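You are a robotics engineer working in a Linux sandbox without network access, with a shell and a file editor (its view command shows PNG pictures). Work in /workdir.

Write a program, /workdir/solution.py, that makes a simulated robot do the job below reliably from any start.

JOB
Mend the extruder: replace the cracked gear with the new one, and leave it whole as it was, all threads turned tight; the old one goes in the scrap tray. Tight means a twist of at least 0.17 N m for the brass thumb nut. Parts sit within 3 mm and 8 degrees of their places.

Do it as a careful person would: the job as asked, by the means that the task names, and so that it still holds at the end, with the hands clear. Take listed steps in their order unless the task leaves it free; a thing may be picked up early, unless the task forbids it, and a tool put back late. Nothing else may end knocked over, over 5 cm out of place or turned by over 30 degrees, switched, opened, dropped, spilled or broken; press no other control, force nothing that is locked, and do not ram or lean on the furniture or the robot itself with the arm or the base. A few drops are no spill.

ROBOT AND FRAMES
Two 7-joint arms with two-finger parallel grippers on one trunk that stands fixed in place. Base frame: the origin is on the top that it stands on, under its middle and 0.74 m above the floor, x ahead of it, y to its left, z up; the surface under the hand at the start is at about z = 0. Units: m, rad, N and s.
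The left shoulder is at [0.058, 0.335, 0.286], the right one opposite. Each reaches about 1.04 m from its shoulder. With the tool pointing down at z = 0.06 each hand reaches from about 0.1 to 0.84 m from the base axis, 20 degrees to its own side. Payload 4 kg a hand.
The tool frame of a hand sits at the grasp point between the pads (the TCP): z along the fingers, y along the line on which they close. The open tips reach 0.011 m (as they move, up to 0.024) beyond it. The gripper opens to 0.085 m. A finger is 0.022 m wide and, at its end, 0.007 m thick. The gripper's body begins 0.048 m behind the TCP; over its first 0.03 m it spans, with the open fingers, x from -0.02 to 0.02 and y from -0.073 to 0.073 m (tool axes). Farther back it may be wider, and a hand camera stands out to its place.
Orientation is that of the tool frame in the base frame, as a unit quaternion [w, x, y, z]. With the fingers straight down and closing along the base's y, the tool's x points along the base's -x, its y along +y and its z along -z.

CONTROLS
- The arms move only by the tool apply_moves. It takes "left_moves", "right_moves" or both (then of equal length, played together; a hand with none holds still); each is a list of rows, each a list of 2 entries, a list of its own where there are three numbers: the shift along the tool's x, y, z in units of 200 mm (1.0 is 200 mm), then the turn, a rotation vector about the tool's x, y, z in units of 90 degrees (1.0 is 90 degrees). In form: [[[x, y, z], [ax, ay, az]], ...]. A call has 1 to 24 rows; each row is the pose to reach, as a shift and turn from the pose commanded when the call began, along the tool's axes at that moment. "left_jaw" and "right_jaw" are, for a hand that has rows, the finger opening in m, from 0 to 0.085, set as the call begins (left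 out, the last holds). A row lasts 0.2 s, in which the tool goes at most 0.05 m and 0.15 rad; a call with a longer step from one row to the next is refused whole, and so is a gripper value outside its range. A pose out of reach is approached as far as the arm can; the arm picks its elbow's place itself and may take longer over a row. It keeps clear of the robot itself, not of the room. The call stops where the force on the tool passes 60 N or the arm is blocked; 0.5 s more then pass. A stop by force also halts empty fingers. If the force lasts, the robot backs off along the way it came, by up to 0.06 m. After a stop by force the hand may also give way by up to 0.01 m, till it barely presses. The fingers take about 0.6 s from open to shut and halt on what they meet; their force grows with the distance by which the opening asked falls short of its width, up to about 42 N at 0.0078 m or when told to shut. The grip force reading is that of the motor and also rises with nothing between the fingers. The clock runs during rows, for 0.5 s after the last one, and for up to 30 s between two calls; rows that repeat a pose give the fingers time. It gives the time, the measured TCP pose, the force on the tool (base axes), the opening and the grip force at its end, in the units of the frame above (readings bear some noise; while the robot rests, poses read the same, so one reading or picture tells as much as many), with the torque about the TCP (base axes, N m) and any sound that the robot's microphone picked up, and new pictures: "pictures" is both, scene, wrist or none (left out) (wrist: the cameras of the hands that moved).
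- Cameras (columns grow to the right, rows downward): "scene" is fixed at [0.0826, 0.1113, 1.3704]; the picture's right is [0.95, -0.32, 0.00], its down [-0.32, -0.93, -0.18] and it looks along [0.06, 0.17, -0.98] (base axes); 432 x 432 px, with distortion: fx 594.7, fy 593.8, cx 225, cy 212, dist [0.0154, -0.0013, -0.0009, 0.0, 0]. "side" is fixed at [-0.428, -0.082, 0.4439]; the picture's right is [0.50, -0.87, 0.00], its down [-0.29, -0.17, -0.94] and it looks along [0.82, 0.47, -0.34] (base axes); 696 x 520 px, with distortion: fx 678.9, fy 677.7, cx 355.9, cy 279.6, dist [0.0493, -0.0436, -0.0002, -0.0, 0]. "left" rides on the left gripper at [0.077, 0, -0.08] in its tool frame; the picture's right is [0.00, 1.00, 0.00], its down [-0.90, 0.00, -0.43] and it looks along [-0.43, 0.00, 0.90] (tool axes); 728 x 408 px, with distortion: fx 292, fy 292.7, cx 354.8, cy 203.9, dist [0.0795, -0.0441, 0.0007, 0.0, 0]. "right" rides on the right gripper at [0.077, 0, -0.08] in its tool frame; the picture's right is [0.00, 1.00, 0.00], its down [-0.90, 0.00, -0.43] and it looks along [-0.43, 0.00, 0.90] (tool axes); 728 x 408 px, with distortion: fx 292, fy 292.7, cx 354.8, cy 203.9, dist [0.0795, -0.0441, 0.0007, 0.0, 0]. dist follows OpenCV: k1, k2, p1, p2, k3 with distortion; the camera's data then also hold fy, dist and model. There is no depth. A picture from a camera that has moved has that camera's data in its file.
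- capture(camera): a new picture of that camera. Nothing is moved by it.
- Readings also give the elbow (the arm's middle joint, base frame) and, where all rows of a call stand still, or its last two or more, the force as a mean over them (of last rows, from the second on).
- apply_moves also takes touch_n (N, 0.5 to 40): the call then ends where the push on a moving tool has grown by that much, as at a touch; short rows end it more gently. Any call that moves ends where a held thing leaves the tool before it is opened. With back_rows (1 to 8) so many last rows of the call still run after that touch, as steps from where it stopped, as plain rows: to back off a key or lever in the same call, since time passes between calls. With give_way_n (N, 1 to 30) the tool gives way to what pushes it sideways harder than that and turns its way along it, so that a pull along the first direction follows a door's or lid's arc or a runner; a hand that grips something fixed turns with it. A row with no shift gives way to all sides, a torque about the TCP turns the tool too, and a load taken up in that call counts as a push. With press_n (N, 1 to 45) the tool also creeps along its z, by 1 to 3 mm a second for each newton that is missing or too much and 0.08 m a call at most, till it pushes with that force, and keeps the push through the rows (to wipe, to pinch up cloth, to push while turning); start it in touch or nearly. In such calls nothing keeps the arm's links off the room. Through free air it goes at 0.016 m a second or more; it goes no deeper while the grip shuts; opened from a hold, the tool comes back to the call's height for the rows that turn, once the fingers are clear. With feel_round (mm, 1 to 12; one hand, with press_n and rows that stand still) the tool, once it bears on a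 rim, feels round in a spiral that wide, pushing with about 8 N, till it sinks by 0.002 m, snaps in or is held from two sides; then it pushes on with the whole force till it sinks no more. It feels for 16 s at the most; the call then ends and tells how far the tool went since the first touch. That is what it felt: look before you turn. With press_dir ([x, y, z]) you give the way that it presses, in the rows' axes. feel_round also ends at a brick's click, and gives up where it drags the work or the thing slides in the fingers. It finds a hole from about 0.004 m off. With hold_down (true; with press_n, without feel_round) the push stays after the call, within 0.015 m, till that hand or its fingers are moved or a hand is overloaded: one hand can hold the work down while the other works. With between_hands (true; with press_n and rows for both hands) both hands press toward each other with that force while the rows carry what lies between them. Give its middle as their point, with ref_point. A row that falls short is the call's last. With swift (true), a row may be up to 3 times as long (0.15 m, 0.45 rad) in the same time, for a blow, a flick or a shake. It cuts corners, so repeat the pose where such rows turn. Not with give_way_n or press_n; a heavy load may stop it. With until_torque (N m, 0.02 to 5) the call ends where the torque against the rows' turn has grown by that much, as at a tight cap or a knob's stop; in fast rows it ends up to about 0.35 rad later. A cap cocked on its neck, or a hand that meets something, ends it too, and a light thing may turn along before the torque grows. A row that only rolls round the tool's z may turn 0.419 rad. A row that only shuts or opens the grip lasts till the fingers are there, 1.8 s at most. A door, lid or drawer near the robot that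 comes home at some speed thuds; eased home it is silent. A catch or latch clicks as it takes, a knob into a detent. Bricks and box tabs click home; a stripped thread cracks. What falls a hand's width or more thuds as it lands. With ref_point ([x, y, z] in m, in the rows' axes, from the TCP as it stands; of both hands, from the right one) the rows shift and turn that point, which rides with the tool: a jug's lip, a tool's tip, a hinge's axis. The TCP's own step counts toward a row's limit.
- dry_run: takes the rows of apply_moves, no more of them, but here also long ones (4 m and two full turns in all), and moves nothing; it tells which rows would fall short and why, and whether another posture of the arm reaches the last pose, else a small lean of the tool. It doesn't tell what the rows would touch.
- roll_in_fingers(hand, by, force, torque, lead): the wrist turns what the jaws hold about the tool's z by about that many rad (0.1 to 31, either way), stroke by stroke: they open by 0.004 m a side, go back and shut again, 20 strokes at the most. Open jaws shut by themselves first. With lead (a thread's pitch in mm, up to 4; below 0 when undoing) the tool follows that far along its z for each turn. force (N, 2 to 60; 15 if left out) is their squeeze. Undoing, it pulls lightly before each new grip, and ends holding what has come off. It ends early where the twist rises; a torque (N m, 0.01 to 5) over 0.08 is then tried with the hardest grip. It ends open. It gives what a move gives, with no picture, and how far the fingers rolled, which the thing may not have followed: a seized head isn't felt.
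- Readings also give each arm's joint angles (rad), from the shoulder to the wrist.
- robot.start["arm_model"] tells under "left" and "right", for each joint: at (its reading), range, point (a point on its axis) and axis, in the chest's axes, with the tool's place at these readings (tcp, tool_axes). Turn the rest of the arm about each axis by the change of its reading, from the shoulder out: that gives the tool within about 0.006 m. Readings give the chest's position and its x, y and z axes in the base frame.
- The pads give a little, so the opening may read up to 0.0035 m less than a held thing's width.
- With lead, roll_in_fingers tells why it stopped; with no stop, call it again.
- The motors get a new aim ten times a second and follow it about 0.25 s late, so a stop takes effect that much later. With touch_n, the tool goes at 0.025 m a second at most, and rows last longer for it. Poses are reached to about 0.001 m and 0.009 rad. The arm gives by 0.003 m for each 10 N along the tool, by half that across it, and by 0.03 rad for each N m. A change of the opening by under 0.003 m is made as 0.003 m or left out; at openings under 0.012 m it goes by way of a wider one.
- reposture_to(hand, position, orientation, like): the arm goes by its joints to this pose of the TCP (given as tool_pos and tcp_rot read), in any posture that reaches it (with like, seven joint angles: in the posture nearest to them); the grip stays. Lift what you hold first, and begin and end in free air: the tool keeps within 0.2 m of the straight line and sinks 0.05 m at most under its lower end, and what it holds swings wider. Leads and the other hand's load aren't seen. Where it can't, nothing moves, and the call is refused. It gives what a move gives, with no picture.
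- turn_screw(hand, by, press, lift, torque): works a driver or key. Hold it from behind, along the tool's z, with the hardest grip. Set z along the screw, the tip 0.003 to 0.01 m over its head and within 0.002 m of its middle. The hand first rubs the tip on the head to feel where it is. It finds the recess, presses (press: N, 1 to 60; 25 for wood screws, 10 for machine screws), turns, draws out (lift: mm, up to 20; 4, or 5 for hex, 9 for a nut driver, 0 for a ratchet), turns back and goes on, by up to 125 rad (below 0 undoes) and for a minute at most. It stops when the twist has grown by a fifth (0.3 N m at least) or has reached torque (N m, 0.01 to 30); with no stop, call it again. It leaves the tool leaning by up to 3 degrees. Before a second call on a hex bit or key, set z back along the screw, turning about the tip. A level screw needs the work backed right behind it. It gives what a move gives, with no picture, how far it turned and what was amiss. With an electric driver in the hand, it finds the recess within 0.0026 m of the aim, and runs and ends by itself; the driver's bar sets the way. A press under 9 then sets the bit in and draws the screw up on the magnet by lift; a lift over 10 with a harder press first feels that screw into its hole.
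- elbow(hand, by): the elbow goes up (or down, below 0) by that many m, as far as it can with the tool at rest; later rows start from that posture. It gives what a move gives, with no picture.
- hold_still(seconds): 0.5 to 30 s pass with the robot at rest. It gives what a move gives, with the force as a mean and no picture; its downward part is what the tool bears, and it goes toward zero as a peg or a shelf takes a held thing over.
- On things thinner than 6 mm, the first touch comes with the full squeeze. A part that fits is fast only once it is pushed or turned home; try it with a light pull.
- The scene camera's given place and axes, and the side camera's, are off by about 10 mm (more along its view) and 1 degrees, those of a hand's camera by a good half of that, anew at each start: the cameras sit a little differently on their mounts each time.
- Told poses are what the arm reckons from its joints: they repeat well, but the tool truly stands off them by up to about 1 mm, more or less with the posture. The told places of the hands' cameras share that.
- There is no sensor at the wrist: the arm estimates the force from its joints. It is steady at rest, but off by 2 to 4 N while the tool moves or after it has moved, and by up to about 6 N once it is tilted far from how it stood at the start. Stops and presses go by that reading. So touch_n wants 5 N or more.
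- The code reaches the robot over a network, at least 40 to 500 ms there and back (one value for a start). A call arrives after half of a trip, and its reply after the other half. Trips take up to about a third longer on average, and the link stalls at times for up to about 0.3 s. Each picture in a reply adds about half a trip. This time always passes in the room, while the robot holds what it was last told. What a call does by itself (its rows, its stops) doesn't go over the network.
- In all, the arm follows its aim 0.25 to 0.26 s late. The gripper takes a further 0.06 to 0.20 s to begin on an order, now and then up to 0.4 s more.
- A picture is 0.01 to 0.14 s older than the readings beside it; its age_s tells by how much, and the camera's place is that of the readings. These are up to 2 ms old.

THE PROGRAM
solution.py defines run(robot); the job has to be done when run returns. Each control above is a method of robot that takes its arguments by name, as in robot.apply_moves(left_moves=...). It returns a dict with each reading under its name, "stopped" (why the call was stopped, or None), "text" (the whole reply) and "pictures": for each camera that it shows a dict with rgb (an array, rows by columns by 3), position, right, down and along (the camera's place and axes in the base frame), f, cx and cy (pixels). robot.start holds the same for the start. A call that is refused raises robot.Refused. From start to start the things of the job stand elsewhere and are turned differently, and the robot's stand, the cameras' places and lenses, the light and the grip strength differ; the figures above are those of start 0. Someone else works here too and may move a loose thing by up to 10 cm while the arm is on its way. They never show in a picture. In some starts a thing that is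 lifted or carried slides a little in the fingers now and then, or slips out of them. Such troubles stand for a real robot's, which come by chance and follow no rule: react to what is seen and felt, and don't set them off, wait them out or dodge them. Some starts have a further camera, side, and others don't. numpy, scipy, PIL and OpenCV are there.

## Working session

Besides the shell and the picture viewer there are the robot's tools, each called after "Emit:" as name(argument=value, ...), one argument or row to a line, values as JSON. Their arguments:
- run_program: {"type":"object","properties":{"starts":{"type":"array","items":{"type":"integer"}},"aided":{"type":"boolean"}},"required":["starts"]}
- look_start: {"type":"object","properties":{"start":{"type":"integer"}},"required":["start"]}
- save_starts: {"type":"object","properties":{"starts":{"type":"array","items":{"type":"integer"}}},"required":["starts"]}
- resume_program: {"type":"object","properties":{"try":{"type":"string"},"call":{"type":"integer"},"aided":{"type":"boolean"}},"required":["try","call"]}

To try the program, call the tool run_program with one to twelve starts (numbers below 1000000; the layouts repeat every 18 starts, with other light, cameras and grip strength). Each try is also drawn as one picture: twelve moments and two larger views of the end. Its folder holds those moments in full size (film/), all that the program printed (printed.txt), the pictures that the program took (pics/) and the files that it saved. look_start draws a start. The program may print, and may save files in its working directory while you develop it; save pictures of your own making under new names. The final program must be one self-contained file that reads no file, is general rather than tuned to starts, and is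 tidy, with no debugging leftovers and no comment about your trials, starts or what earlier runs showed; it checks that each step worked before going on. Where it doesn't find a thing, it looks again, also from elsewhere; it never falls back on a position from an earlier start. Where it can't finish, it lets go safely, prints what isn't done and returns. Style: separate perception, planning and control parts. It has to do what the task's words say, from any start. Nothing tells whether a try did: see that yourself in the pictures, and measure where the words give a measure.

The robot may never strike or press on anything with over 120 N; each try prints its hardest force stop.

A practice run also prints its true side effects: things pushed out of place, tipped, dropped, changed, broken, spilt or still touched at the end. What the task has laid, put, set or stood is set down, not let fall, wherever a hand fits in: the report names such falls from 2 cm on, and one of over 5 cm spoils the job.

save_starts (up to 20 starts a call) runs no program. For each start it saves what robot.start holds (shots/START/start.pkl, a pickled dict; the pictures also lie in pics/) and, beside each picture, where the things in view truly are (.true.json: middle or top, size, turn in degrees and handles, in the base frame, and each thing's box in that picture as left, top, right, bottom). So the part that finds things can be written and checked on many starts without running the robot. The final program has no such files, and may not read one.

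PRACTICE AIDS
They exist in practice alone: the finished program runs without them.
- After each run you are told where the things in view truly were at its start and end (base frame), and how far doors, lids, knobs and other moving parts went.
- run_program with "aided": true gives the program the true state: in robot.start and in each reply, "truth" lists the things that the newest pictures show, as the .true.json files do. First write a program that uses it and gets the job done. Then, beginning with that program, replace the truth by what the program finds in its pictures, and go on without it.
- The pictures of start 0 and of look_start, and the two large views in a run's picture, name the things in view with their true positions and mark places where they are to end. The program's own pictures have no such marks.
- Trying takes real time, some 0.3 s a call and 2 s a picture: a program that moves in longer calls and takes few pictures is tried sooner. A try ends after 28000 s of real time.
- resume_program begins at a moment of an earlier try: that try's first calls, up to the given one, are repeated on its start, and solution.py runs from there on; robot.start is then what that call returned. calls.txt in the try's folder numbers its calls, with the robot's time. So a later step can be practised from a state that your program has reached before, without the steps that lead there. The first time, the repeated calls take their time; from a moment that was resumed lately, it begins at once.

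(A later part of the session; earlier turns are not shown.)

View /workdir/pics/m1.png

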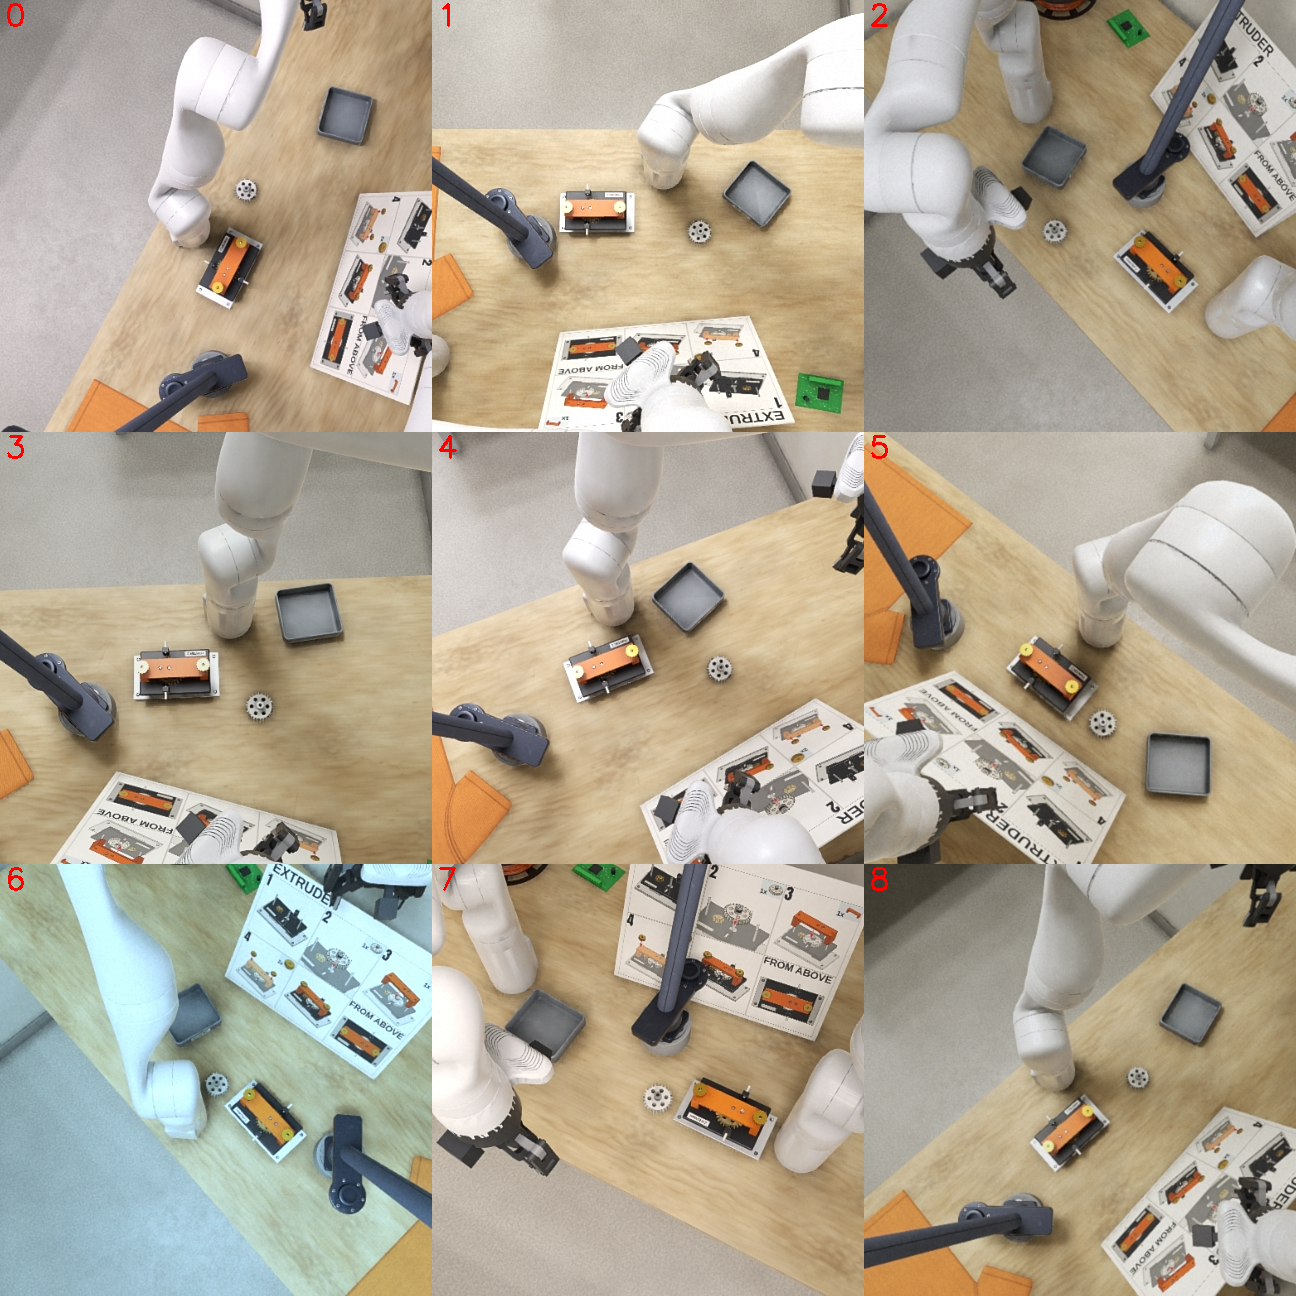

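View /workdir/pics/m2.png

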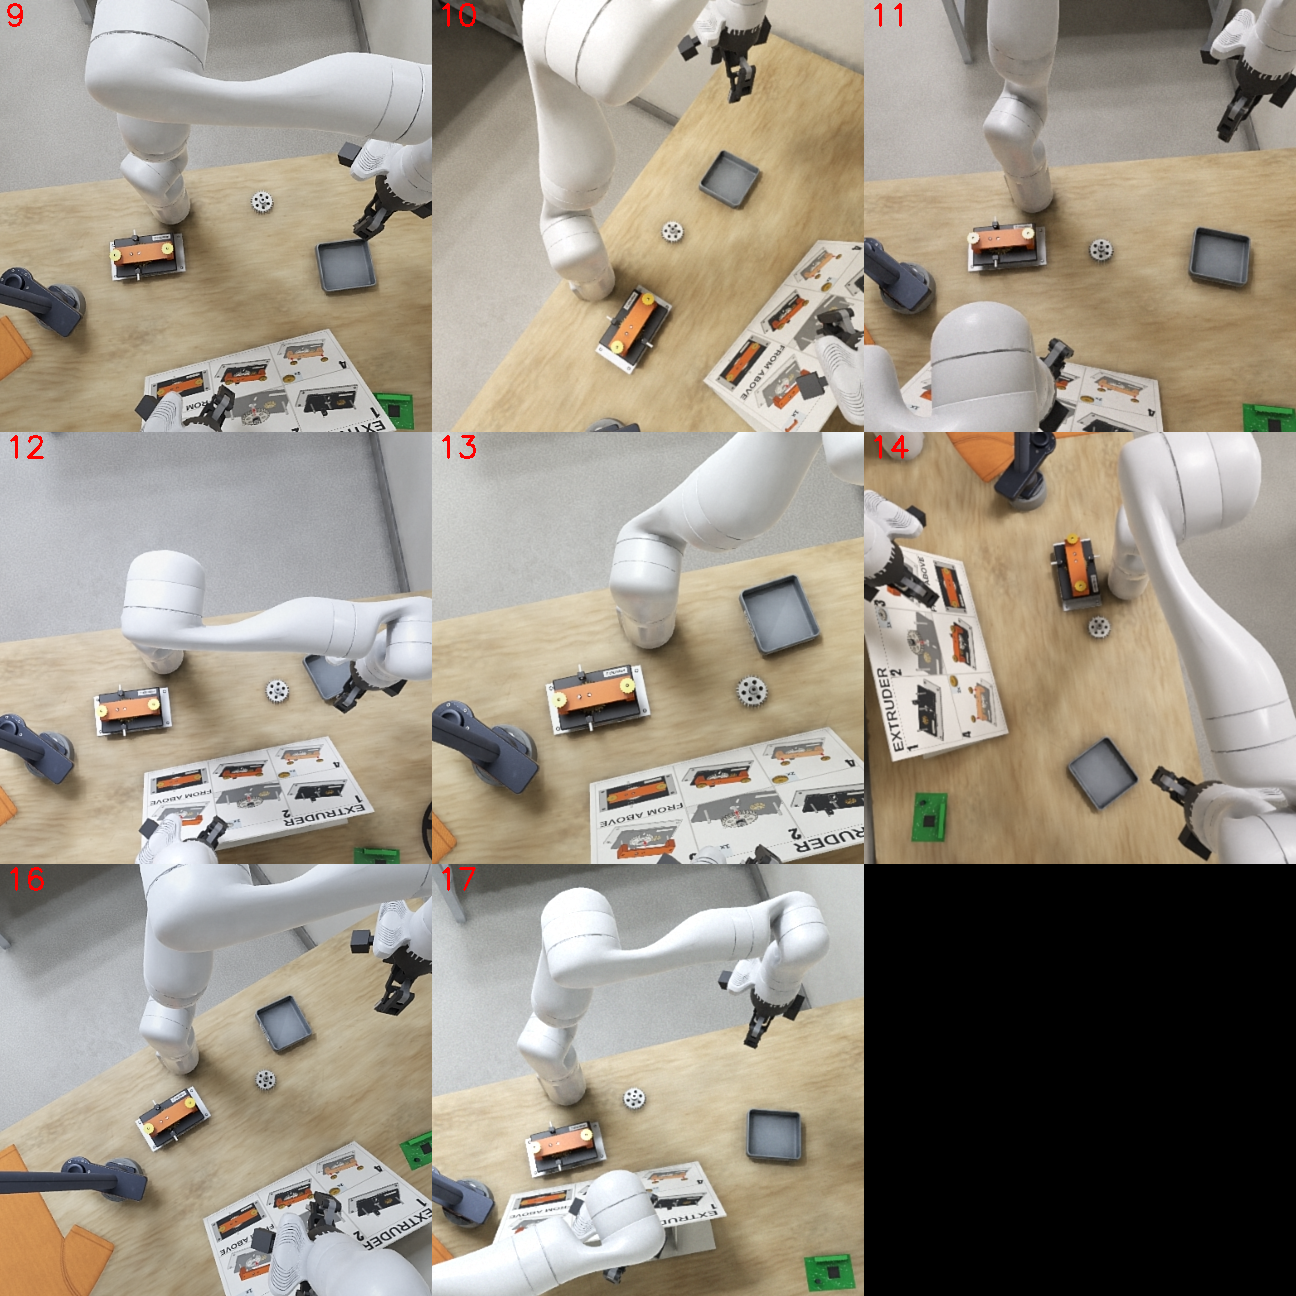

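```bash
cd /workdir; python3 -c "
import pickle, json, glob, cv2, numpy as np
ims=[]
for i in [1,2,3,5,7,17]:
    s=pickle.load(open(f'shots/{i}/start.pkl','rb'))
    P=s['pictures']
    print(i,P['side']['position'],P['side']['along'],P['side']['rgb'].shape)
    im=cv2.resize(P['side']['rgb'][:,:,::-1],(696,520)).copy()
    cv2.putText(im,str(i),(5,25),0,1,(0,0,255),2)
    ims.append(im)
cv2.imwrite('pics/m1.png',np.vstack([np.hstack(ims[i*2:i*2+2]) for i in range(3)]))
"; cat shots/2/pics/*.true.json
```

```text
1 [-0.6184  0.1679  0.4222] [ 0.9385  0.1733 -0.2986] (520, 696, 3)
2 [ 0.6797 -0.5685  0.4657] [-0.6264  0.6922 -0.3585] (520, 696, 3)
3 [-0.6117  0.3006  0.4314] [ 0.9519  0.0638 -0.2996] (520, 696, 3)
5 [0.4291 1.0828 0.5098] [-0.2739 -0.8754 -0.3983] (520, 696, 3)
7 [ 0.8359 -0.4347  0.424 ] [-0.7271  0.6073 -0.3203] (520, 696, 3)
17 [-0.6884  0.2811  0.8956] [ 0.7828  0.0508 -0.6203] (520, 696, 3)
{"time_s": 0.0, "things": [{"name": "gear", "centre": [0.217, -0.046, 0.013], "size": [0.056, 0.056, 0.026], "yaw": 86.0, "tilt": 0, "foot_top_z": [0.0, 0.026]}, {"name": "idler bridge", "centre": [0.108, 0.161, 0.055], "size": [0.126, 0.036, 0.034], "yaw": 93.0, "tilt": 0, "foot_top_z": [0.038, 0.072]}, {"name": "brass thumb nut", "centre": [0.111, 0.105, 0.078], "size": [0.024, 0.024, 0.014], "yaw": 93.0, "tilt": 0, "foot_top_z": [0.071, 0.085]}, {"name": "brass thumb nut", "centre": [0.106, 0.217, 0.078], "size": [0.024, 0.024, 0.014], "yaw": 93.0, "tilt": 0, "foot_top_z": [0.071, 0.085]}, {"name": "cracked gear", "centre": [0.108, 0.169, 0.052], "size": [0.056, 0.056, 0.026], "yaw": 93.0, "tilt": 0, "foot_top_z": [0.039, 0.065]}, {"name": "tray", "top": [0.107, -0.182, 0.004], "size": [0.114, 0.104], "yaw": -160.0}]}{"time_s": 0.0, "things": [{"name": "gear",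 "centre": [0.217, -0.046, 0.013], "size": [0.056, 0.056, 0.026], "yaw": 86.0, "tilt": 0, "foot_top_z": [0.0, 0.026], "box": [278, -41, 324, 15]}, {"name": "idler bridge", "centre": [0.108, 0.161, 0.055], "size": [0.126, 0.036, 0.034], "yaw": 93.0, "tilt": 0, "foot_top_z": [0.038, 0.072]}, {"name": "brass thumb nut", "centre": [0.111, 0.105, 0.078], "size": [0.024, 0.024, 0.014], "yaw": 93.0, "tilt": 0, "foot_top_z": [0.071, 0.085]}, {"name": "brass thumb nut", "centre": [0.106, 0.217, 0.078], "size": [0.024, 0.024, 0.014], "yaw": 93.0, "tilt": 0, "foot_top_z": [0.071, 0.085]}, {"name": "cracked gear", "centre": [0.108, 0.169, 0.052], "size": [0.056, 0.056, 0.026], "yaw": 93.0, "tilt": 0, "foot_top_z": [0.039, 0.065]}, {"name": "tray", "top": [0.107, -0.182, 0.004], "size": [0.114, 0.104], "yaw": -160.0}]}{"time_s": 0.0, "things": [{"name": "gear", "centre": [0.217, -0.046, 0.013], "size": [0.056, 0.056, 0.026], "yaw": 86.0, "tilt": 0, "foot_top_z": [0.0, 0.026], "box": [178, 219, 203, 244]}, {"name": "idler bridge", "centre": [0.108, 0.161, 0.055], "size": [0.126, 0.036, 0.034], "yaw": 93.0, "tilt": 0, "foot_top_z": [0.038, 0.072], "box": [266, 235, 324, 294]}, {"name": "brass thumb nut", "centre": [0.111, 0.105, 0.078], "size": [0.024, 0.024, 0.014], "yaw": 93.0, "tilt": 0, "foot_top_z": [0.071, 0.085], "box": [270, 235, 282, 248]}, {"name": "brass thumb nut", "centre": [0.106, 0.217, 0.078], "size": [0.024, 0.024, 0.014], "yaw": 93.0, "tilt": 0, "foot_top_z": [0.071, 0.085], "box": [309, 275, 323, 288]}, {"name": "cracked gear", "centre": [0.108, 0.169, 0.052], "size": [0.056, 0.056, 0.026], "yaw": 93.0, "tilt": 0, "foot_top_z": [0.039, 0.065], "box": [282, 257, 309, 282]}, {"name": "tray", "top": [0.107, -0.182, 0.004], "size": [0.114, 0.104], "yaw": -160.0}]}{"time_s":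 0.0, "things": [{"name": "gear", "centre": [0.217, -0.046, 0.013], "size": [0.056, 0.056, 0.026], "yaw": 86.0, "tilt": 0, "foot_top_z": [0.0, 0.026], "box": [346, 429, 398, 468]}, {"name": "idler bridge", "centre": [0.108, 0.161, 0.055], "size": [0.126, 0.036, 0.034], "yaw": 93.0, "tilt": 0, "foot_top_z": [0.038, 0.072], "box": [374, 296, 451, 354]}, {"name": "brass thumb nut", "centre": [0.111, 0.105, 0.078], "size": [0.024, 0.024, 0.014], "yaw": 93.0, "tilt": 0, "foot_top_z": [0.071, 0.085], "box": [378, 311, 398, 327]}, {"name": "brass thumb nut", "centre": [0.106, 0.217, 0.078], "size": [0.024, 0.024, 0.014], "yaw": 93.0, "tilt": 0, "foot_top_z": [0.071, 0.085], "box": [429, 287, 447, 301]}, {"name": "cracked gear", "centre": [0.108, 0.169, 0.052], "size": [0.056, 0.056, 0.026], "yaw": 93.0, "tilt": 0, "foot_top_z": [0.039, 0.065], "box": [404, 319, 437, 340]}, {"name": "tray", "top": [0.107, -0.182, 0.004], "size": [0.114, 0.104], "yaw": -160.0}]}
```

View /workdir/pics/m1.png

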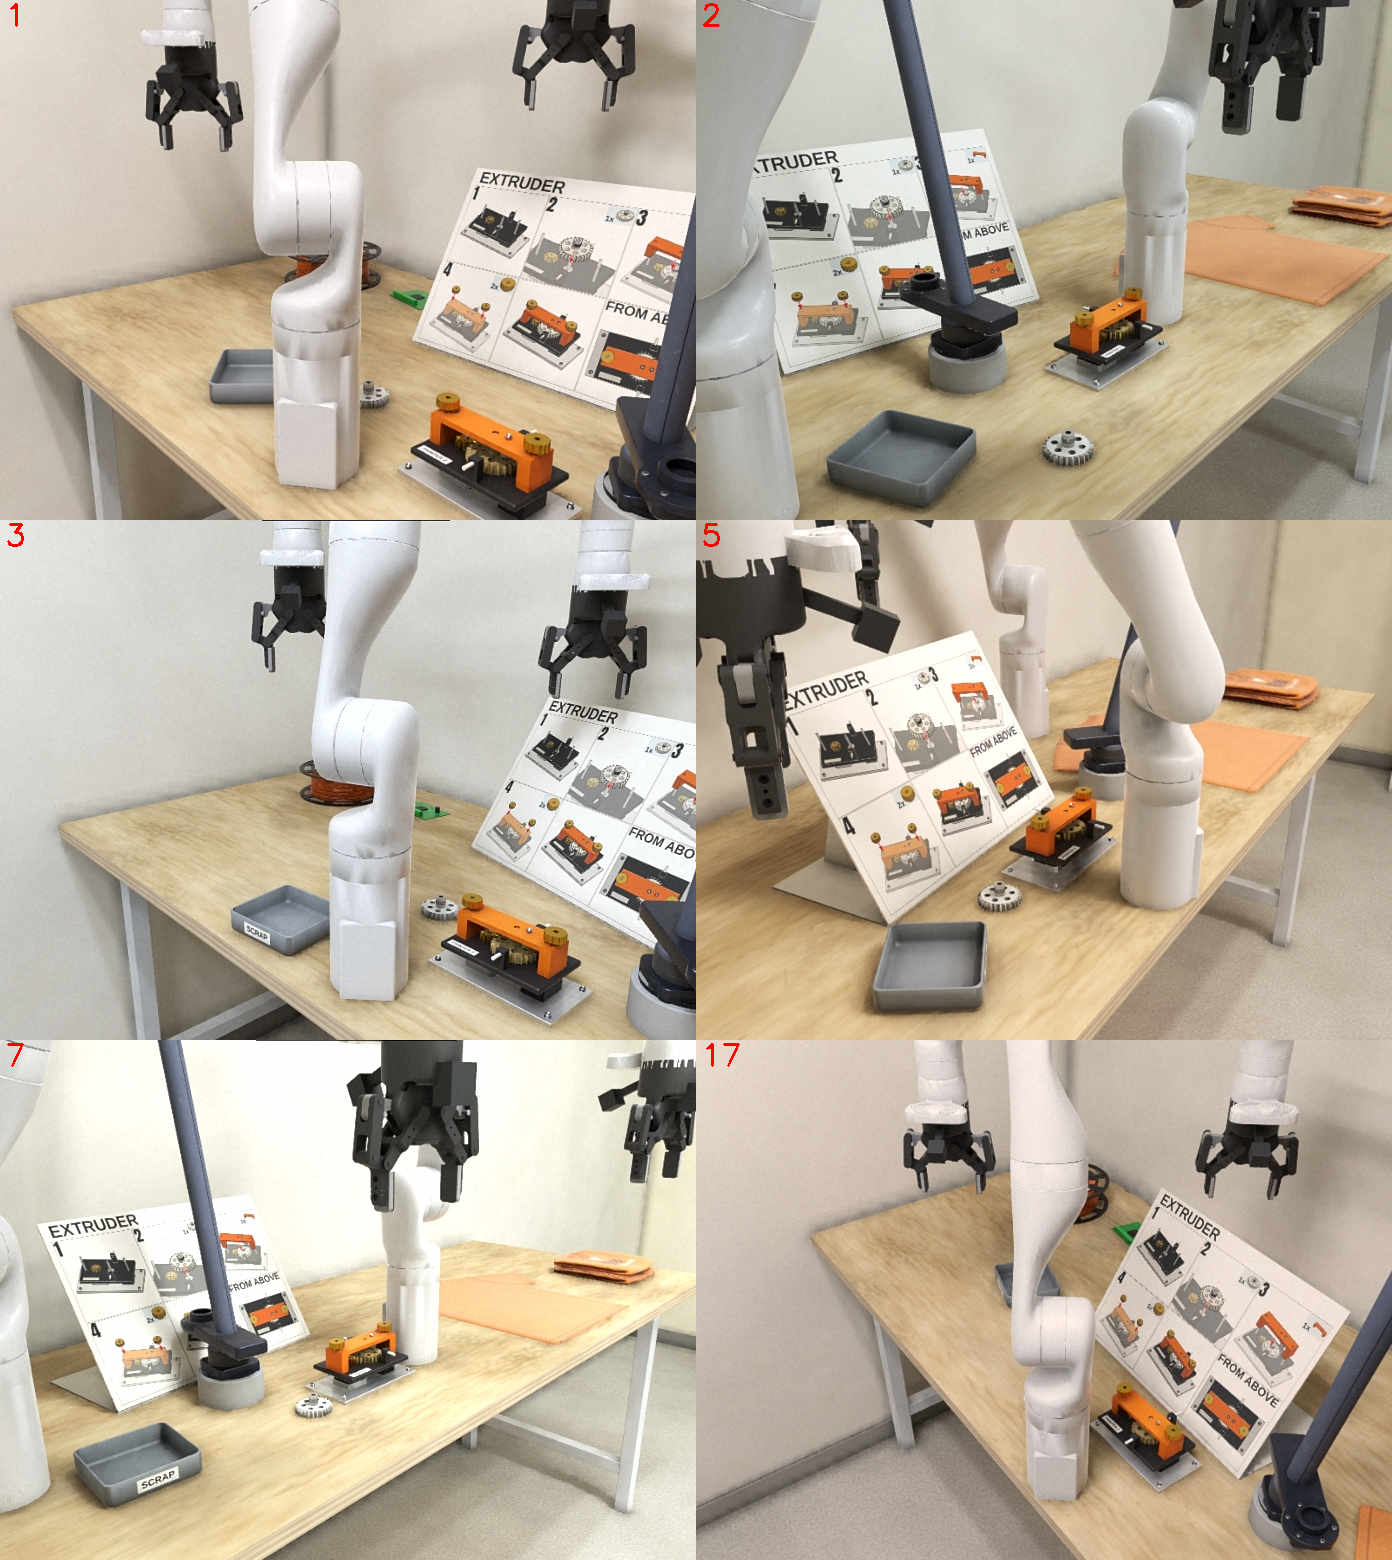

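Emit:
look_start(
  start=2,
)

```text
t: 0.0
left_tool_pos: [0.4062, 0.5849, 0.3177]
left_tcp_rot: [0.001, 0.0, 1.0, 0.001]
left_force: [0.4, 0.0, 0.1]
left_torque: [-0.02, 0.04, -0.01]
left_opening: 0.0851
left_gripper_force: 0.0
left_joint angles: [-0.361, 0.297, 0.38, 1.487, -0.11, 1.379, -2.395]
left_elbow: [0.175, 0.3801, 0.688]
right_tool_pos: [0.3751, 0.0239, 0.3721]
right_tcp_rot: [0.0, -0.001, 1.0, 0.0]
right_force: [0.0, 0.0, 0.0]
right_torque: [0.01, 0.0, 0.0]
right_opening: 0.0851
right_gripper_force: 0.1
right_joint angles: [0.843, 0.387, 0.005, 1.162, -0.002, 1.59, 2.304]
right_elbow: [0.1701, -0.2151, 0.6751]
chest position: [-0.0001, 0.0, 0.2857]
chest axes: [[1.0, -0.0001, 0.0], [0.0001, 1.0, 0.0], [0.0, 0.0, 1.0]]
pictures: runs/002_start2/pics/000_scene.png, runs/002_start2/pics/000_right.png, runs/002_start2/pics/000_left.png, runs/002_start2/pics/000_side.png
```

```bash
cd /workdir; python3 -c "
import pickle, json, glob, cv2, numpy as np
s=pickle.load(open(f'shots/5/start.pkl','rb'))
a=s['pictures']['side']['rgb'][:,:,::-1][100:420,60:440]
s=pickle.load(open(f'shots/1/start.pkl','rb'))
b=s['pictures']['side']['rgb'][:,:,::-1][360:520,340:620]
a=cv2.resize(a,None,fx=3,fy=3,interpolation=cv2.INTER_CUBIC)
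b=cv2.resize(b,(a.shape[1],int(a.shape[1]*160/280)),interpolation=cv2.INTER_CUBIC)
cv2.imwrite('pics/m1.png',np.vstack([a,b]))
"
```

```text
(no output)
```

View /workdir/pics/m1.png

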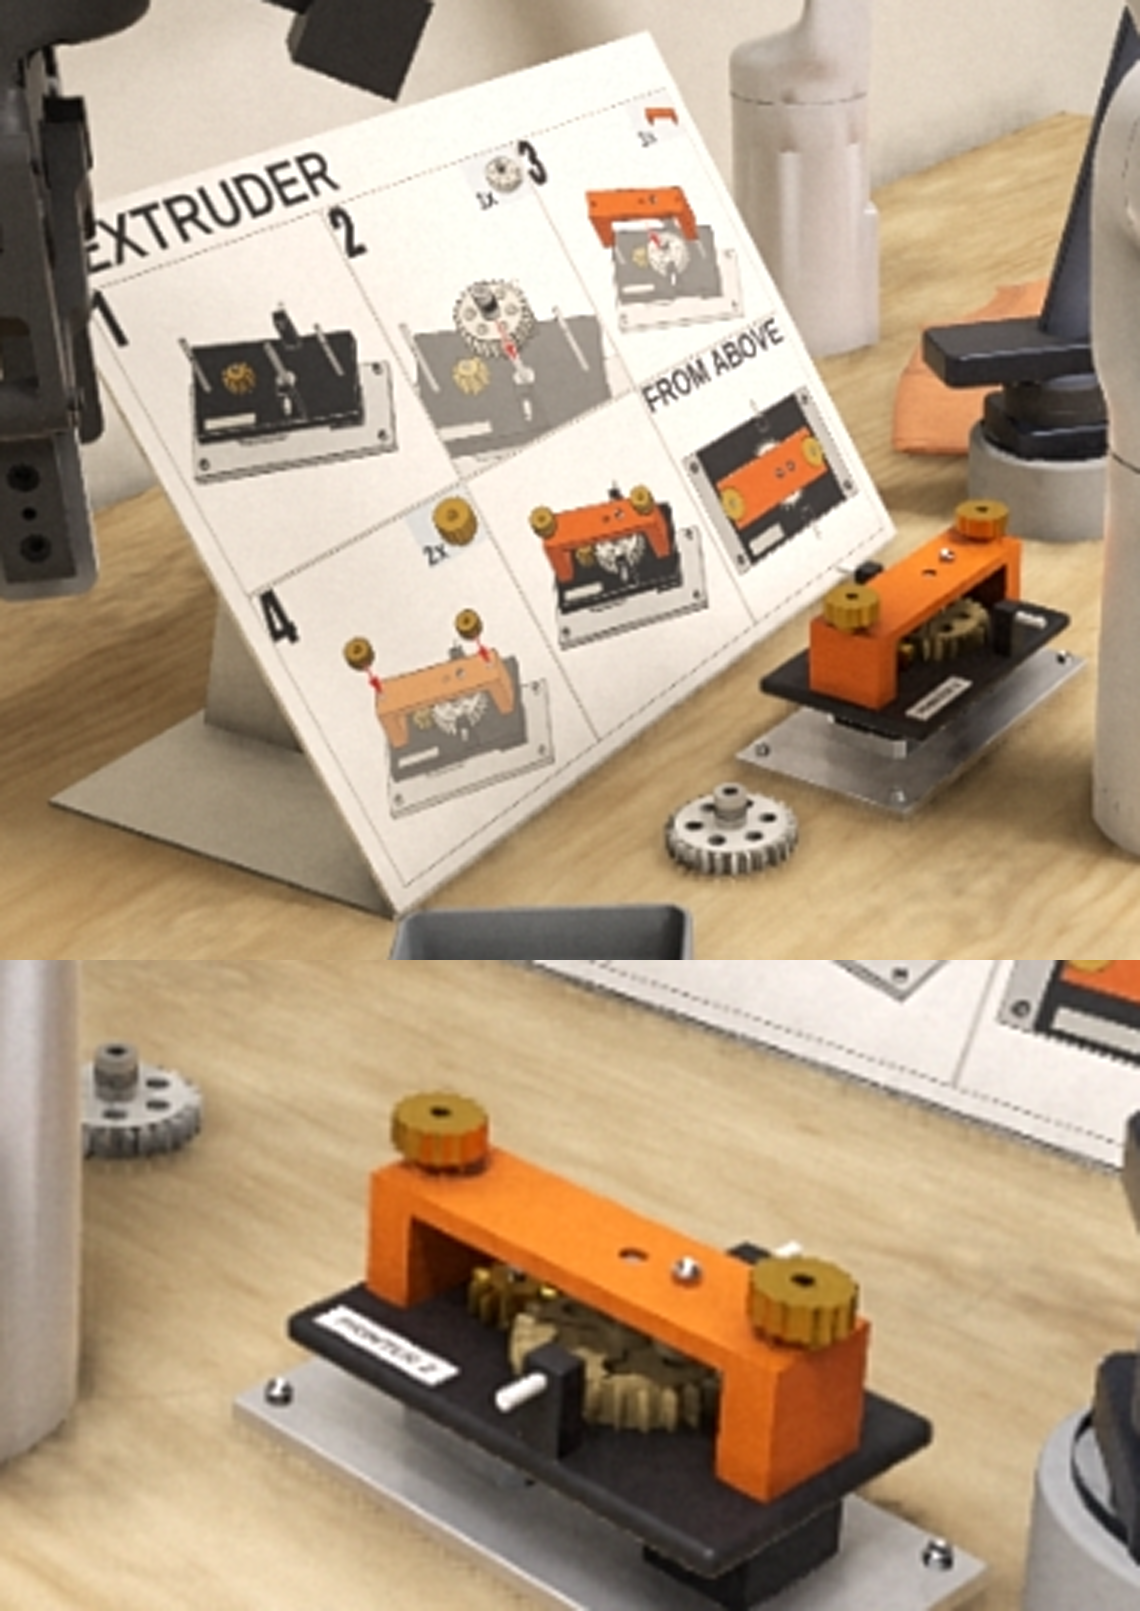

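```bash
mkdir -p /workdir/dev; cd /workdir; cat > dev/util.py <<'EOF'
import pickle, json, glob, cv2, numpy as np
def load(i):
    return pickle.load(open(f'/workdir/shots/{i}/start.pkl','rb'))
def truth(i):
    seen={}
    for f in glob.glob(f'/workdir/shots/{i}/pics/*.true.json'):
        for t in json.load(open(f))['things']:
            seen[(t['name'],tuple(t.get('centre',t.get('top'))))]=t
    return list(seen.values())
def proj(p,X):
    X=np.atleast_2d(X)-np.array(p['position'])
    c=np.stack([X@np.array(p['right']),X@np.array(p['down']),X@np.array(p['along'])],1)
    K=np.array([[p['f'],0,p['cx']],[0,p['fy'],p['cy']],[0,0,1.]])
    return cv2.projectPoints(c,np.zeros(3),np.zeros(3),K,np.array(p['dist'],float))[0][:,0]
def ortho(p,z=0,x0=-0.3,x1=0.7,y0=-0.45,y1=0.7,res=0.002):
    xs=np.arange(x1,x0,-res); ys=np.arange(y1,y0,-res)
    X,Y=np.meshgrid(xs,ys,indexing='ij')
    uv=proj(p,np.stack([X.ravel(),Y.ravel(),np.full(X.size,z)],1)).reshape(*X.shape,2).astype(np.float32)
    return cv2.remap(np.ascontiguousarray(p['rgb'][:,:,::-1]),uv[...,0],uv[...,1],cv2.INTER_CUBIC)
EOF
python3 -c "
import sys; sys.path.insert(0,'dev')
from util import *
ims=[]
for i in [0,1,2,5,7,17]:
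    s=load(i); P=s['pictures']
    im=ortho(P['scene'],res=0.0025)
    for x in np.arange(-0.2,0.7,0.1):
        for y in np.arange(-0.4,0.7,0.1):
            cv2.circle(im,(int((0.7-y)/0.0025),int((0.7-x)/0.0025)),3 if abs(x)+abs(y)<0.01 else 1,(0,0,255),-1)
    cv2.putText(im,str(i),(5,25),0,1,(0,0,255),2)
    ims.append(im)
cv2.imwrite('pics/m1.png',np.vstack([np.hstack(ims[i*3:i*3+3]) for i in range(2)]))
"
```

```text
(no output)
```

View /workdir/pics/m1.png

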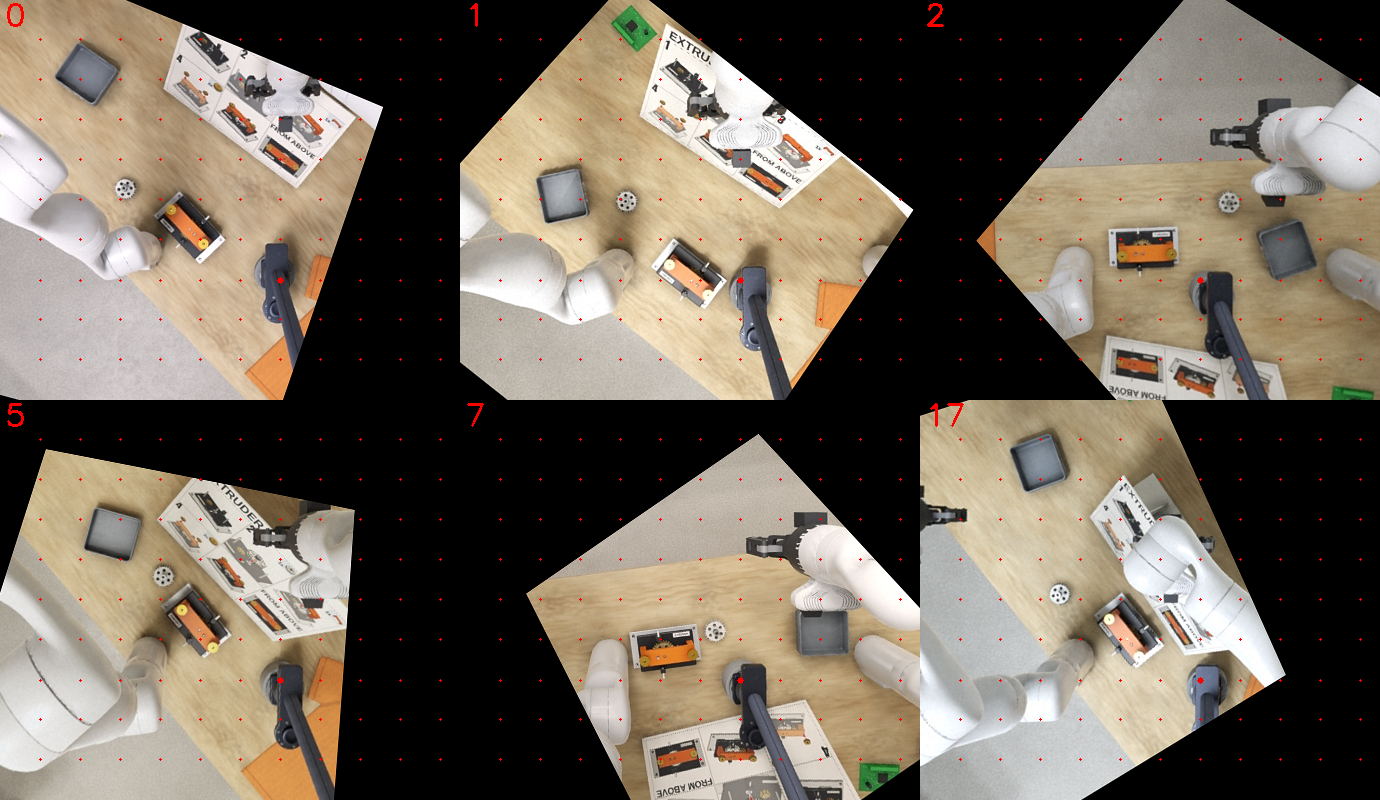

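```bash
cd /workdir; cat > dev/base.py <<'EOF'
import numpy as np, cv2, pickle, time
from scipy.spatial.transform import Rotation as Rot, Slerp

def quat2R(q):
    return Rot.from_quat([q[1],q[2],q[3],q[0]]).as_matrix()
def R2quat(R):
    q=Rot.from_matrix(R).as_quat(); return [float(q[3]),float(q[0]),float(q[1]),float(q[2])]
def down(cam_az, tilt=0.0):
    """tool down, camera standing toward azimuth cam_az (deg); tilt about the tool's y"""
    R=Rot.from_euler('z',cam_az-180,degrees=True).as_matrix()@np.diag([-1.,1,-1])
    return R@Rot.from_euler('y',tilt,degrees=True).as_matrix()
class Arm:
    def __init__(s,robot,hand,state):
        s.r=robot; s.h=hand; s.st=state
    @property
    def last(s): return s.st['last']
    @property
    def p(s): return np.array(s.last[s.h+'_tool_pos'])
    @property
    def R(s): return quat2R(s.last[s.h+'_tcp_rot'])
    @property
    def q(s): return np.array(s.last[s.h+'_joint angles'])
    def rows(s,p,R,step=0.04,astep=0.13,spin=None):
        p0,R0=s.p,s.R
        d=R0.T@(np.array(p)-p0)
        rv=Rot.from_matrix(R0.T@R).as_rotvec()
        n=max(1,int(np.ceil(max(np.linalg.norm(d)/step,np.linalg.norm(rv)/astep))))
        return [[(d*k/n/0.2).tolist(),(rv*k/n/(np.pi/2)).tolist()] for k in range(1,n+1)]
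    def call(s,rows,jaw=None,**kw):
        kw[s.h+'_moves']=rows
        if jaw is not None: kw[s.h+'_jaw']=jaw
        r=s.r.apply_moves(**kw); s.st['last']=r
        return r
    def go(s,p,R=None,jaw=None,step=0.04,astep=0.13,**kw):
        if R is None: R=s.R
        for _ in range(5):
            rows=s.rows(p,R,step,astep)
            r=s.call(rows[:24],jaw,**kw)
            if r['stopped']: print('STOP',r['stopped']); break
            if len(rows)<=24: break
        print(s.h,'at',s.p,'err',np.round((s.p-p)*1000,1),'ang',round(np.degrees(Rot.from_matrix(s.R.T@R).magnitude()),2),'q',s.q,'F',r[s.h+'_force'],'open',r[s.h+'_opening'],'t',r['t'])
        return r
    def jaw(s,w,n=1):
        r=s.call([[[0,0,0],[0,0,0]]]*n,w)
        print('jaw',w,r[s.h+'_opening'],r[s.h+'_gripper_force'],'F',r[s.h+'_force'],r['stopped'],r['t'])
        return r
    def dry(s,p,R):
        rows=s.rows(p,R,0.04,0.13)[-24:]
        return s.r.dry_run(**{s.h+'_moves':rows})
    def snap(s,name,cam=None):
        r=s.r.capture(camera=cam or s.h)
        pickle.dump(r,open(name+'.pkl','wb'))
        return r
def things(st,name):
    return [t for t in st['truth'] if t['name']==name]
EOF
cat > dev/e1.py <<'EOF'
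def run(robot):
    st={'last':robot.start}
    A=Arm(robot,'right',st); L=Arm(robot,'left',st)
    print(type(robot.start['truth']), str(robot.start['truth'])[:1500])
    T=robot.start['truth']
    if isinstance(T,dict): T=T['things']
    br=[t for t in T if t['name']=='idler bridge'][0]
    nuts=[t for t in T if t['name']=='brass thumb nut']
    c=np.array(br['centre']); az=br['yaw']
    A.go(A.p+[0,0,0.37-A.p[2]])
    r=A.go([c[0]+0.03,c[1]-0.03,0.36],down(180))
    print(r['text'])
    r=A.snap('a0'); print(r.keys()); print(r['text'])
    A.go([c[0]+0.03,c[1]-0.03,0.25],down(90))
    A.snap('a1')
    A.go([c[0],c[1],0.2],down(az+180))
    A.snap('a2')
    A.go([c[0],c[1],0.12],down(az+180))
    A.snap('a3')
    for n in nuts:
        p=np.array(n['centre'])
        for a in range(-90,200,45):
            r=A.dry(p,down(a))
            print(p,a,r['text'] if isinstance(r,dict) else r)
    A.go([c[0],c[1],0.2],down(az+180))
    A.go([c[0],c[1],0.2],down(az+90))
    A.go([c[0],c[1],0.1],down(az+90))
    A.snap('a4')
EOF
cat dev/base.py dev/e1.py > solution.py
```

```text
(no output)
```

Emit:
run_program(
  starts=[0],
  aided=true,
)

```text
start 0: the program ran to its end; ended at 14 s after 27 calls; force stops 0; side effects: none; picture: runs/003_start0/film.png
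truly, at the start (base frame, m): gear middle [0.214, 0.373, 0.013], turned 35.0 degrees; idler bridge middle [0.115, 0.212, 0.055], turned -137.0 degrees; brass thumb nut middle [0.156, 0.25, 0.078], turned -137.0 degrees; brass thumb nut middle [0.074, 0.173, 0.078], turned -137.0 degrees; cracked gear middle [0.109, 0.206, 0.052], turned -137.0 degrees; tray top [0.498, 0.464, 0.004], turned -125.0 degrees; leaflet middle [0.416, 0.049, 0.133], turned -127.0 degrees; scrap tray middle [0.498, 0.464, 0.015], turned -125.0 degrees
truly, at the end (base frame, m): gear middle [0.214, 0.373, 0.013], turned 35.0 degrees; idler bridge middle [0.115, 0.212, 0.055], turned -137.0 degrees; brass thumb nut middle [0.156, 0.25, 0.078], turned -137.0 degrees; brass thumb nut middle [0.074, 0.173, 0.078], turned -137.0 degrees; cracked gear middle [0.109, 0.206, 0.052], turned -137.0 degrees; tray top [0.498, 0.464, 0.004], turned -125.0 degrees; leaflet middle [0.416, 0.049, 0.133], turned -127.0 degrees; scrap tray middle [0.498, 0.464, 0.015], turned -125.0 degrees
5 m and 0.052 rad; another posture of the arm reaches the last pose)
[0.156 0.25  0.078] 45 right hand would fall short: row 1, 2 (row 1: the arm would meet the robot's body; short by 0.025 m and 0.017 rad; no clear posture reaches the last pose from here; it does with the tool turned by [0.192, 0.192, 0.0] rad about the base axes)
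[0.156 0.25  0.078] 90 right hand would fall short: row 6, 7 (row 6: the arm would meet the other arm; short by 0.012 m and 0.14 rad; no clear posture reaches the last pose from here; it does with the tool turned by [0.0, 0.262, 0.0] rad about the base axes)
[0.156 0.25  0.078] 135 right hand would fall short: row 4, 5, 6, 7, 8, 9, 10, 11, 12, 13 (row 4: the arm would meet the other arm; short by 0.007 m and 0.157 rad; no clear posture reaches the last pose from here; it does with the tool turned by [0.192, 0.192, 0.0] rad about the base axes)
[0.156 0.25  0.078] 180 right hand would fall short: row 3, 4, 5, 6, 7, 8, 9, 10, 11, 12, 13, 14, 15, 16, 17, 18, 19 (row 3: the arm would meet the other arm; short by 0.002 m and 0.087 rad; no clear posture reaches the last pose from here; it does with the tool turned by [0.0, 0.262, 0.0] rad about the base axes)
[0.074 0.173 0.078] -90 every row is in reach
[0.074 0.173 0.078] -45 every row is in reach
[0.074 0.173 0.078] 0 every row is in reach
[0.074 0.173 0.078] 45 every row is in reach
[0.074 0.173 0.078] 90 right hand would fall short: row 3, 4, 5, 6, 7 (row 3: the arm would meet the other arm; short by 0.008 m and 0.087 rad; another posture of the arm reaches the last pose)
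[0.074 0.173 0.078] 135 right hand would fall short: row 3, 4, 5, 6, 7, 8, 9, 10, 11, 12, 13 (row 3: the arm would meet the other arm; short by 0.005 m and 0.122 rad; another posture of the arm reaches the last pose)
[0.074 0.173 0.078] 180 right hand would fall short: row 3, 4, 5, 6, 7, 8, 9, 10, 11, 12, 13, 14, 15, 16, 17, 18, 19 (row 3: the arm would meet the other arm; short by 0.004 m and 0.122 rad; another posture of the arm reaches the last pose)
right at [0.1148 0.2115 0.1606] err [ -0.2  -0.5 -39.4] ang 0.26 q [ 1.684  0.693  0.386  1.377 -0.269  1.119 -0.513] F [1.2, 0.5, -1.7] open 0.0853 t 12.5
right at [0.1149 0.2115 0.1602] err [ -0.1  -0.5 -39.8] ang 89.96 q [ 1.684  0.695  0.386  1.377 -0.269  1.119 -0.513] F [1.2, 0.6, -1.6] open 0.0853 t 13.3
right at [0.1149 0.2115 0.1603] err [-0.1 -0.5 60.3] ang 89.96 q [ 1.684  0.695  0.386  1.377 -0.269  1.119 -0.513] F [1.1, 0.5, -1.4] open 0.0853 t 14.1
```

```bash
cd /workdir; ls runs/003_start0 runs/003_start0/pics; cut -c1-330 runs/003_start0/printed.txt | grep -v '^left_\|^chest'; cat runs/003_start0/calls.txt | cut -c1-150 | head -8
```

```text
runs/003_start0:
a0.pkl
a1.pkl
a2.pkl
a3.pkl
a4.pkl
calls.txt
film
film.png
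pics
printed.txt
solution.py

runs/003_start0/pics:
000_left.json
000_left.png
000_right.json
000_right.png
000_scene.json
000_scene.png
000_side.json
000_side.png
003_right.json
003_right.png
006_right.json
006_right.png
008_right.json
008_right.png
010_right.json
010_right.png
029_right.json
029_right.png
<class 'list'> [{'name': 'gear', 'centre': [0.214, 0.373, 0.013], 'size': [0.056, 0.056, 0.026], 'yaw': 35.0, 'tilt': 0, 'foot_top_z': [0.0, 0.026]}, {'name': 'idler bridge', 'centre': [0.115, 0.212, 0.055], 'size': [0.126, 0.036, 0.034], 'yaw': -137.0, 'tilt': 0, 'foot_top_z': [0.038, 0.072]}, {'name': 'brass thumb nut', 'centr
right at [0.3764 0.0045 0.3698] err [-0.1 -0.4 -0.2] ang 0.11 q [ 0.796  0.354 -0.023  1.22   0.007  1.566  2.325] F [0.1, 0.0, 0.4] open 0.0853 t 1.2
right at [0.1443 0.1823 0.3597] err [-0.7  0.3 -0.3] ang 0.26 q [ 1.342  0.518 -0.127  1.004  0.066  1.627  1.691] F [1.5, -1.6, -1.9] open 0.0853 t 3.4
t: 3.4
right_tool_pos: [0.1443, 0.1823, 0.3597]
right_tcp_rot: [0.001, 0.0, 1.0, -0.002]
right_force: [1.5, -1.6, -1.9]
right_torque: [0.34, 0.14, -0.13]
right_opening: 0.0853
right_gripper_force: 0.1
right_joint angles: [1.342, 0.518, -0.127, 1.004, 0.066, 1.627, 1.691]
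right_elbow: [0.1121, -0.1291, 0.652]
right joints allow a turn about the tool's z of: [5.236, -1.571]
dict_keys(['stopped', 'text', 'taken', 'truth', 'pictures'])
taken
right at [0.1448 0.1824 0.2504] err [-0.2  0.4  0.4] ang 0.32 q [ 1.532  0.545  0.223  1.312 -0.124  1.3    0.264] F [-1.0, -0.7, 1.1] open 0.0853 t 6.7
right at [0.1186 0.2089 0.2056] err [ 3.6 -3.1  5.6] ang 5.01 q [ 1.682  0.644  0.4    1.314 -0.25   1.23  -0.435] F [1.0, -1.1, -1.3] open 0.0853 t 8.8
right at [0.1152 0.2125 0.1201] err [0.2 0.5 0.1] ang 0.12 q [ 1.681  0.745  0.377  1.422 -0.295  1.028 -0.492] F [-1.0, -0.7, -0.5] open 0.0853 t 10.1
[0.156 0.25  0.078] -90 right hand would fall short: row 2, 3, 4, 5, 6, 7, 8, 9, 10, 11, 12, 13, 14, 15, 16, 17, 18 (row 2: the arm would meet the robot's body; short by 0.004 m and 0.122 rad; another posture of the arm reaches the last pose)
[0.156 0.25  0.078] -45 right hand would fall short: row 2, 3, 4, 5, 6, 7, 8, 9, 10, 11, 12 (row 2: the arm would meet the robot's body; short by 0.007 m and 0.157 rad; another posture of the arm reaches the last pose)
[0.156 0.25  0.078] 0 right hand would fall short: row 1, 2, 3, 4, 5, 6 (row 1: the arm would meet the robot's body; short by 0.005 m and 0.052 rad; another posture of the arm reaches the last pose)
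[0.156 0.25  0.078] 45 right hand would fall short: row 1, 2 (row 1: the arm would meet the robot's body; short by 0.025 m and 0.017 rad; no clear posture reaches the last pose from here; it does with the tool turned by [0.192, 0.192, 0.0] rad about the base axes)
[0.156 0.25  0.078] 90 right hand would fall short: row 6, 7 (row 6: the arm would meet the other arm; short by 0.012 m and 0.14 rad; no clear posture reaches the last pose from here; it does with the tool turned by [0.0, 0.262, 0.0] rad about the base axes)
[0.156 0.25  0.078] 135 right hand would fall short: row 4, 5, 6, 7, 8, 9, 10, 11, 12, 13 (row 4: the arm would meet the other arm; short by 0.007 m and 0.157 rad; no clear posture reaches the last pose from here; it does with the tool turned by [0.192, 0.192, 0.0] rad about the base axes)
[0.156 0.25  0.078] 180 right hand would fall short: row 3, 4, 5, 6, 7, 8, 9, 10, 11, 12, 13, 14, 15, 16, 17, 18, 19 (row 3: the arm would meet the other arm; short by 0.002 m and 0.087 rad; no clear posture reaches the last pose from here; it does with the tool turned by [0.0, 0.262, 0.0] rad about the base axes)
[0.074 0.173 0.078] -90 every row is in reach
[0.074 0.173 0.078] -45 every row is in reach
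[0.074 0.173 0.078] 0 every row is in reach
[0.074 0.173 0.078] 45 every row is in reach
[0.074 0.173 0.078] 90 right hand would fall short: row 3, 4, 5, 6, 7 (row 3: the arm would meet the other arm; short by 0.008 m and 0.087 rad; another posture of the arm reaches the last pose)
[0.074 0.173 0.078] 135 right hand would fall short: row 3, 4, 5, 6, 7, 8, 9, 10, 11, 12, 13 (row 3: the arm would meet the other arm; short by 0.005 m and 0.122 rad; another posture of the arm reaches the last pose)
[0.074 0.173 0.078] 180 right hand would fall short: row 3, 4, 5, 6, 7, 8, 9, 10, 11, 12, 13, 14, 15, 16, 17, 18, 19 (row 3: the arm would meet the other arm; short by 0.004 m and 0.122 rad; another posture of the arm reaches the last pose)
right at [0.1148 0.2115 0.1606] err [ -0.2  -0.5 -39.4] ang 0.26 q [ 1.684  0.693  0.386  1.377 -0.269  1.119 -0.513] F [1.2, 0.5, -1.7] open 0.0853 t 12.5
right at [0.1149 0.2115 0.1602] err [ -0.1  -0.5 -39.8] ang 89.96 q [ 1.684  0.695  0.386  1.377 -0.269  1.119 -0.513] F [1.2, 0.6, -1.6] open 0.0853 t 13.3
right at [0.1149 0.2115 0.1603] err [-0.1 -0.5 60.3] ang 89.96 q [ 1.684  0.695  0.386  1.377 -0.269  1.119 -0.513] F [1.1, 0.5, -1.4] open 0.0853 t 14.1
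1 1.2 s apply_moves
2 3.4 s apply_moves
3 3.5 s capture
4 6.7 s apply_moves
5 6.8 s capture
6 8.8 s apply_moves
7 8.9 s capture
8 10.1 s apply_moves
```

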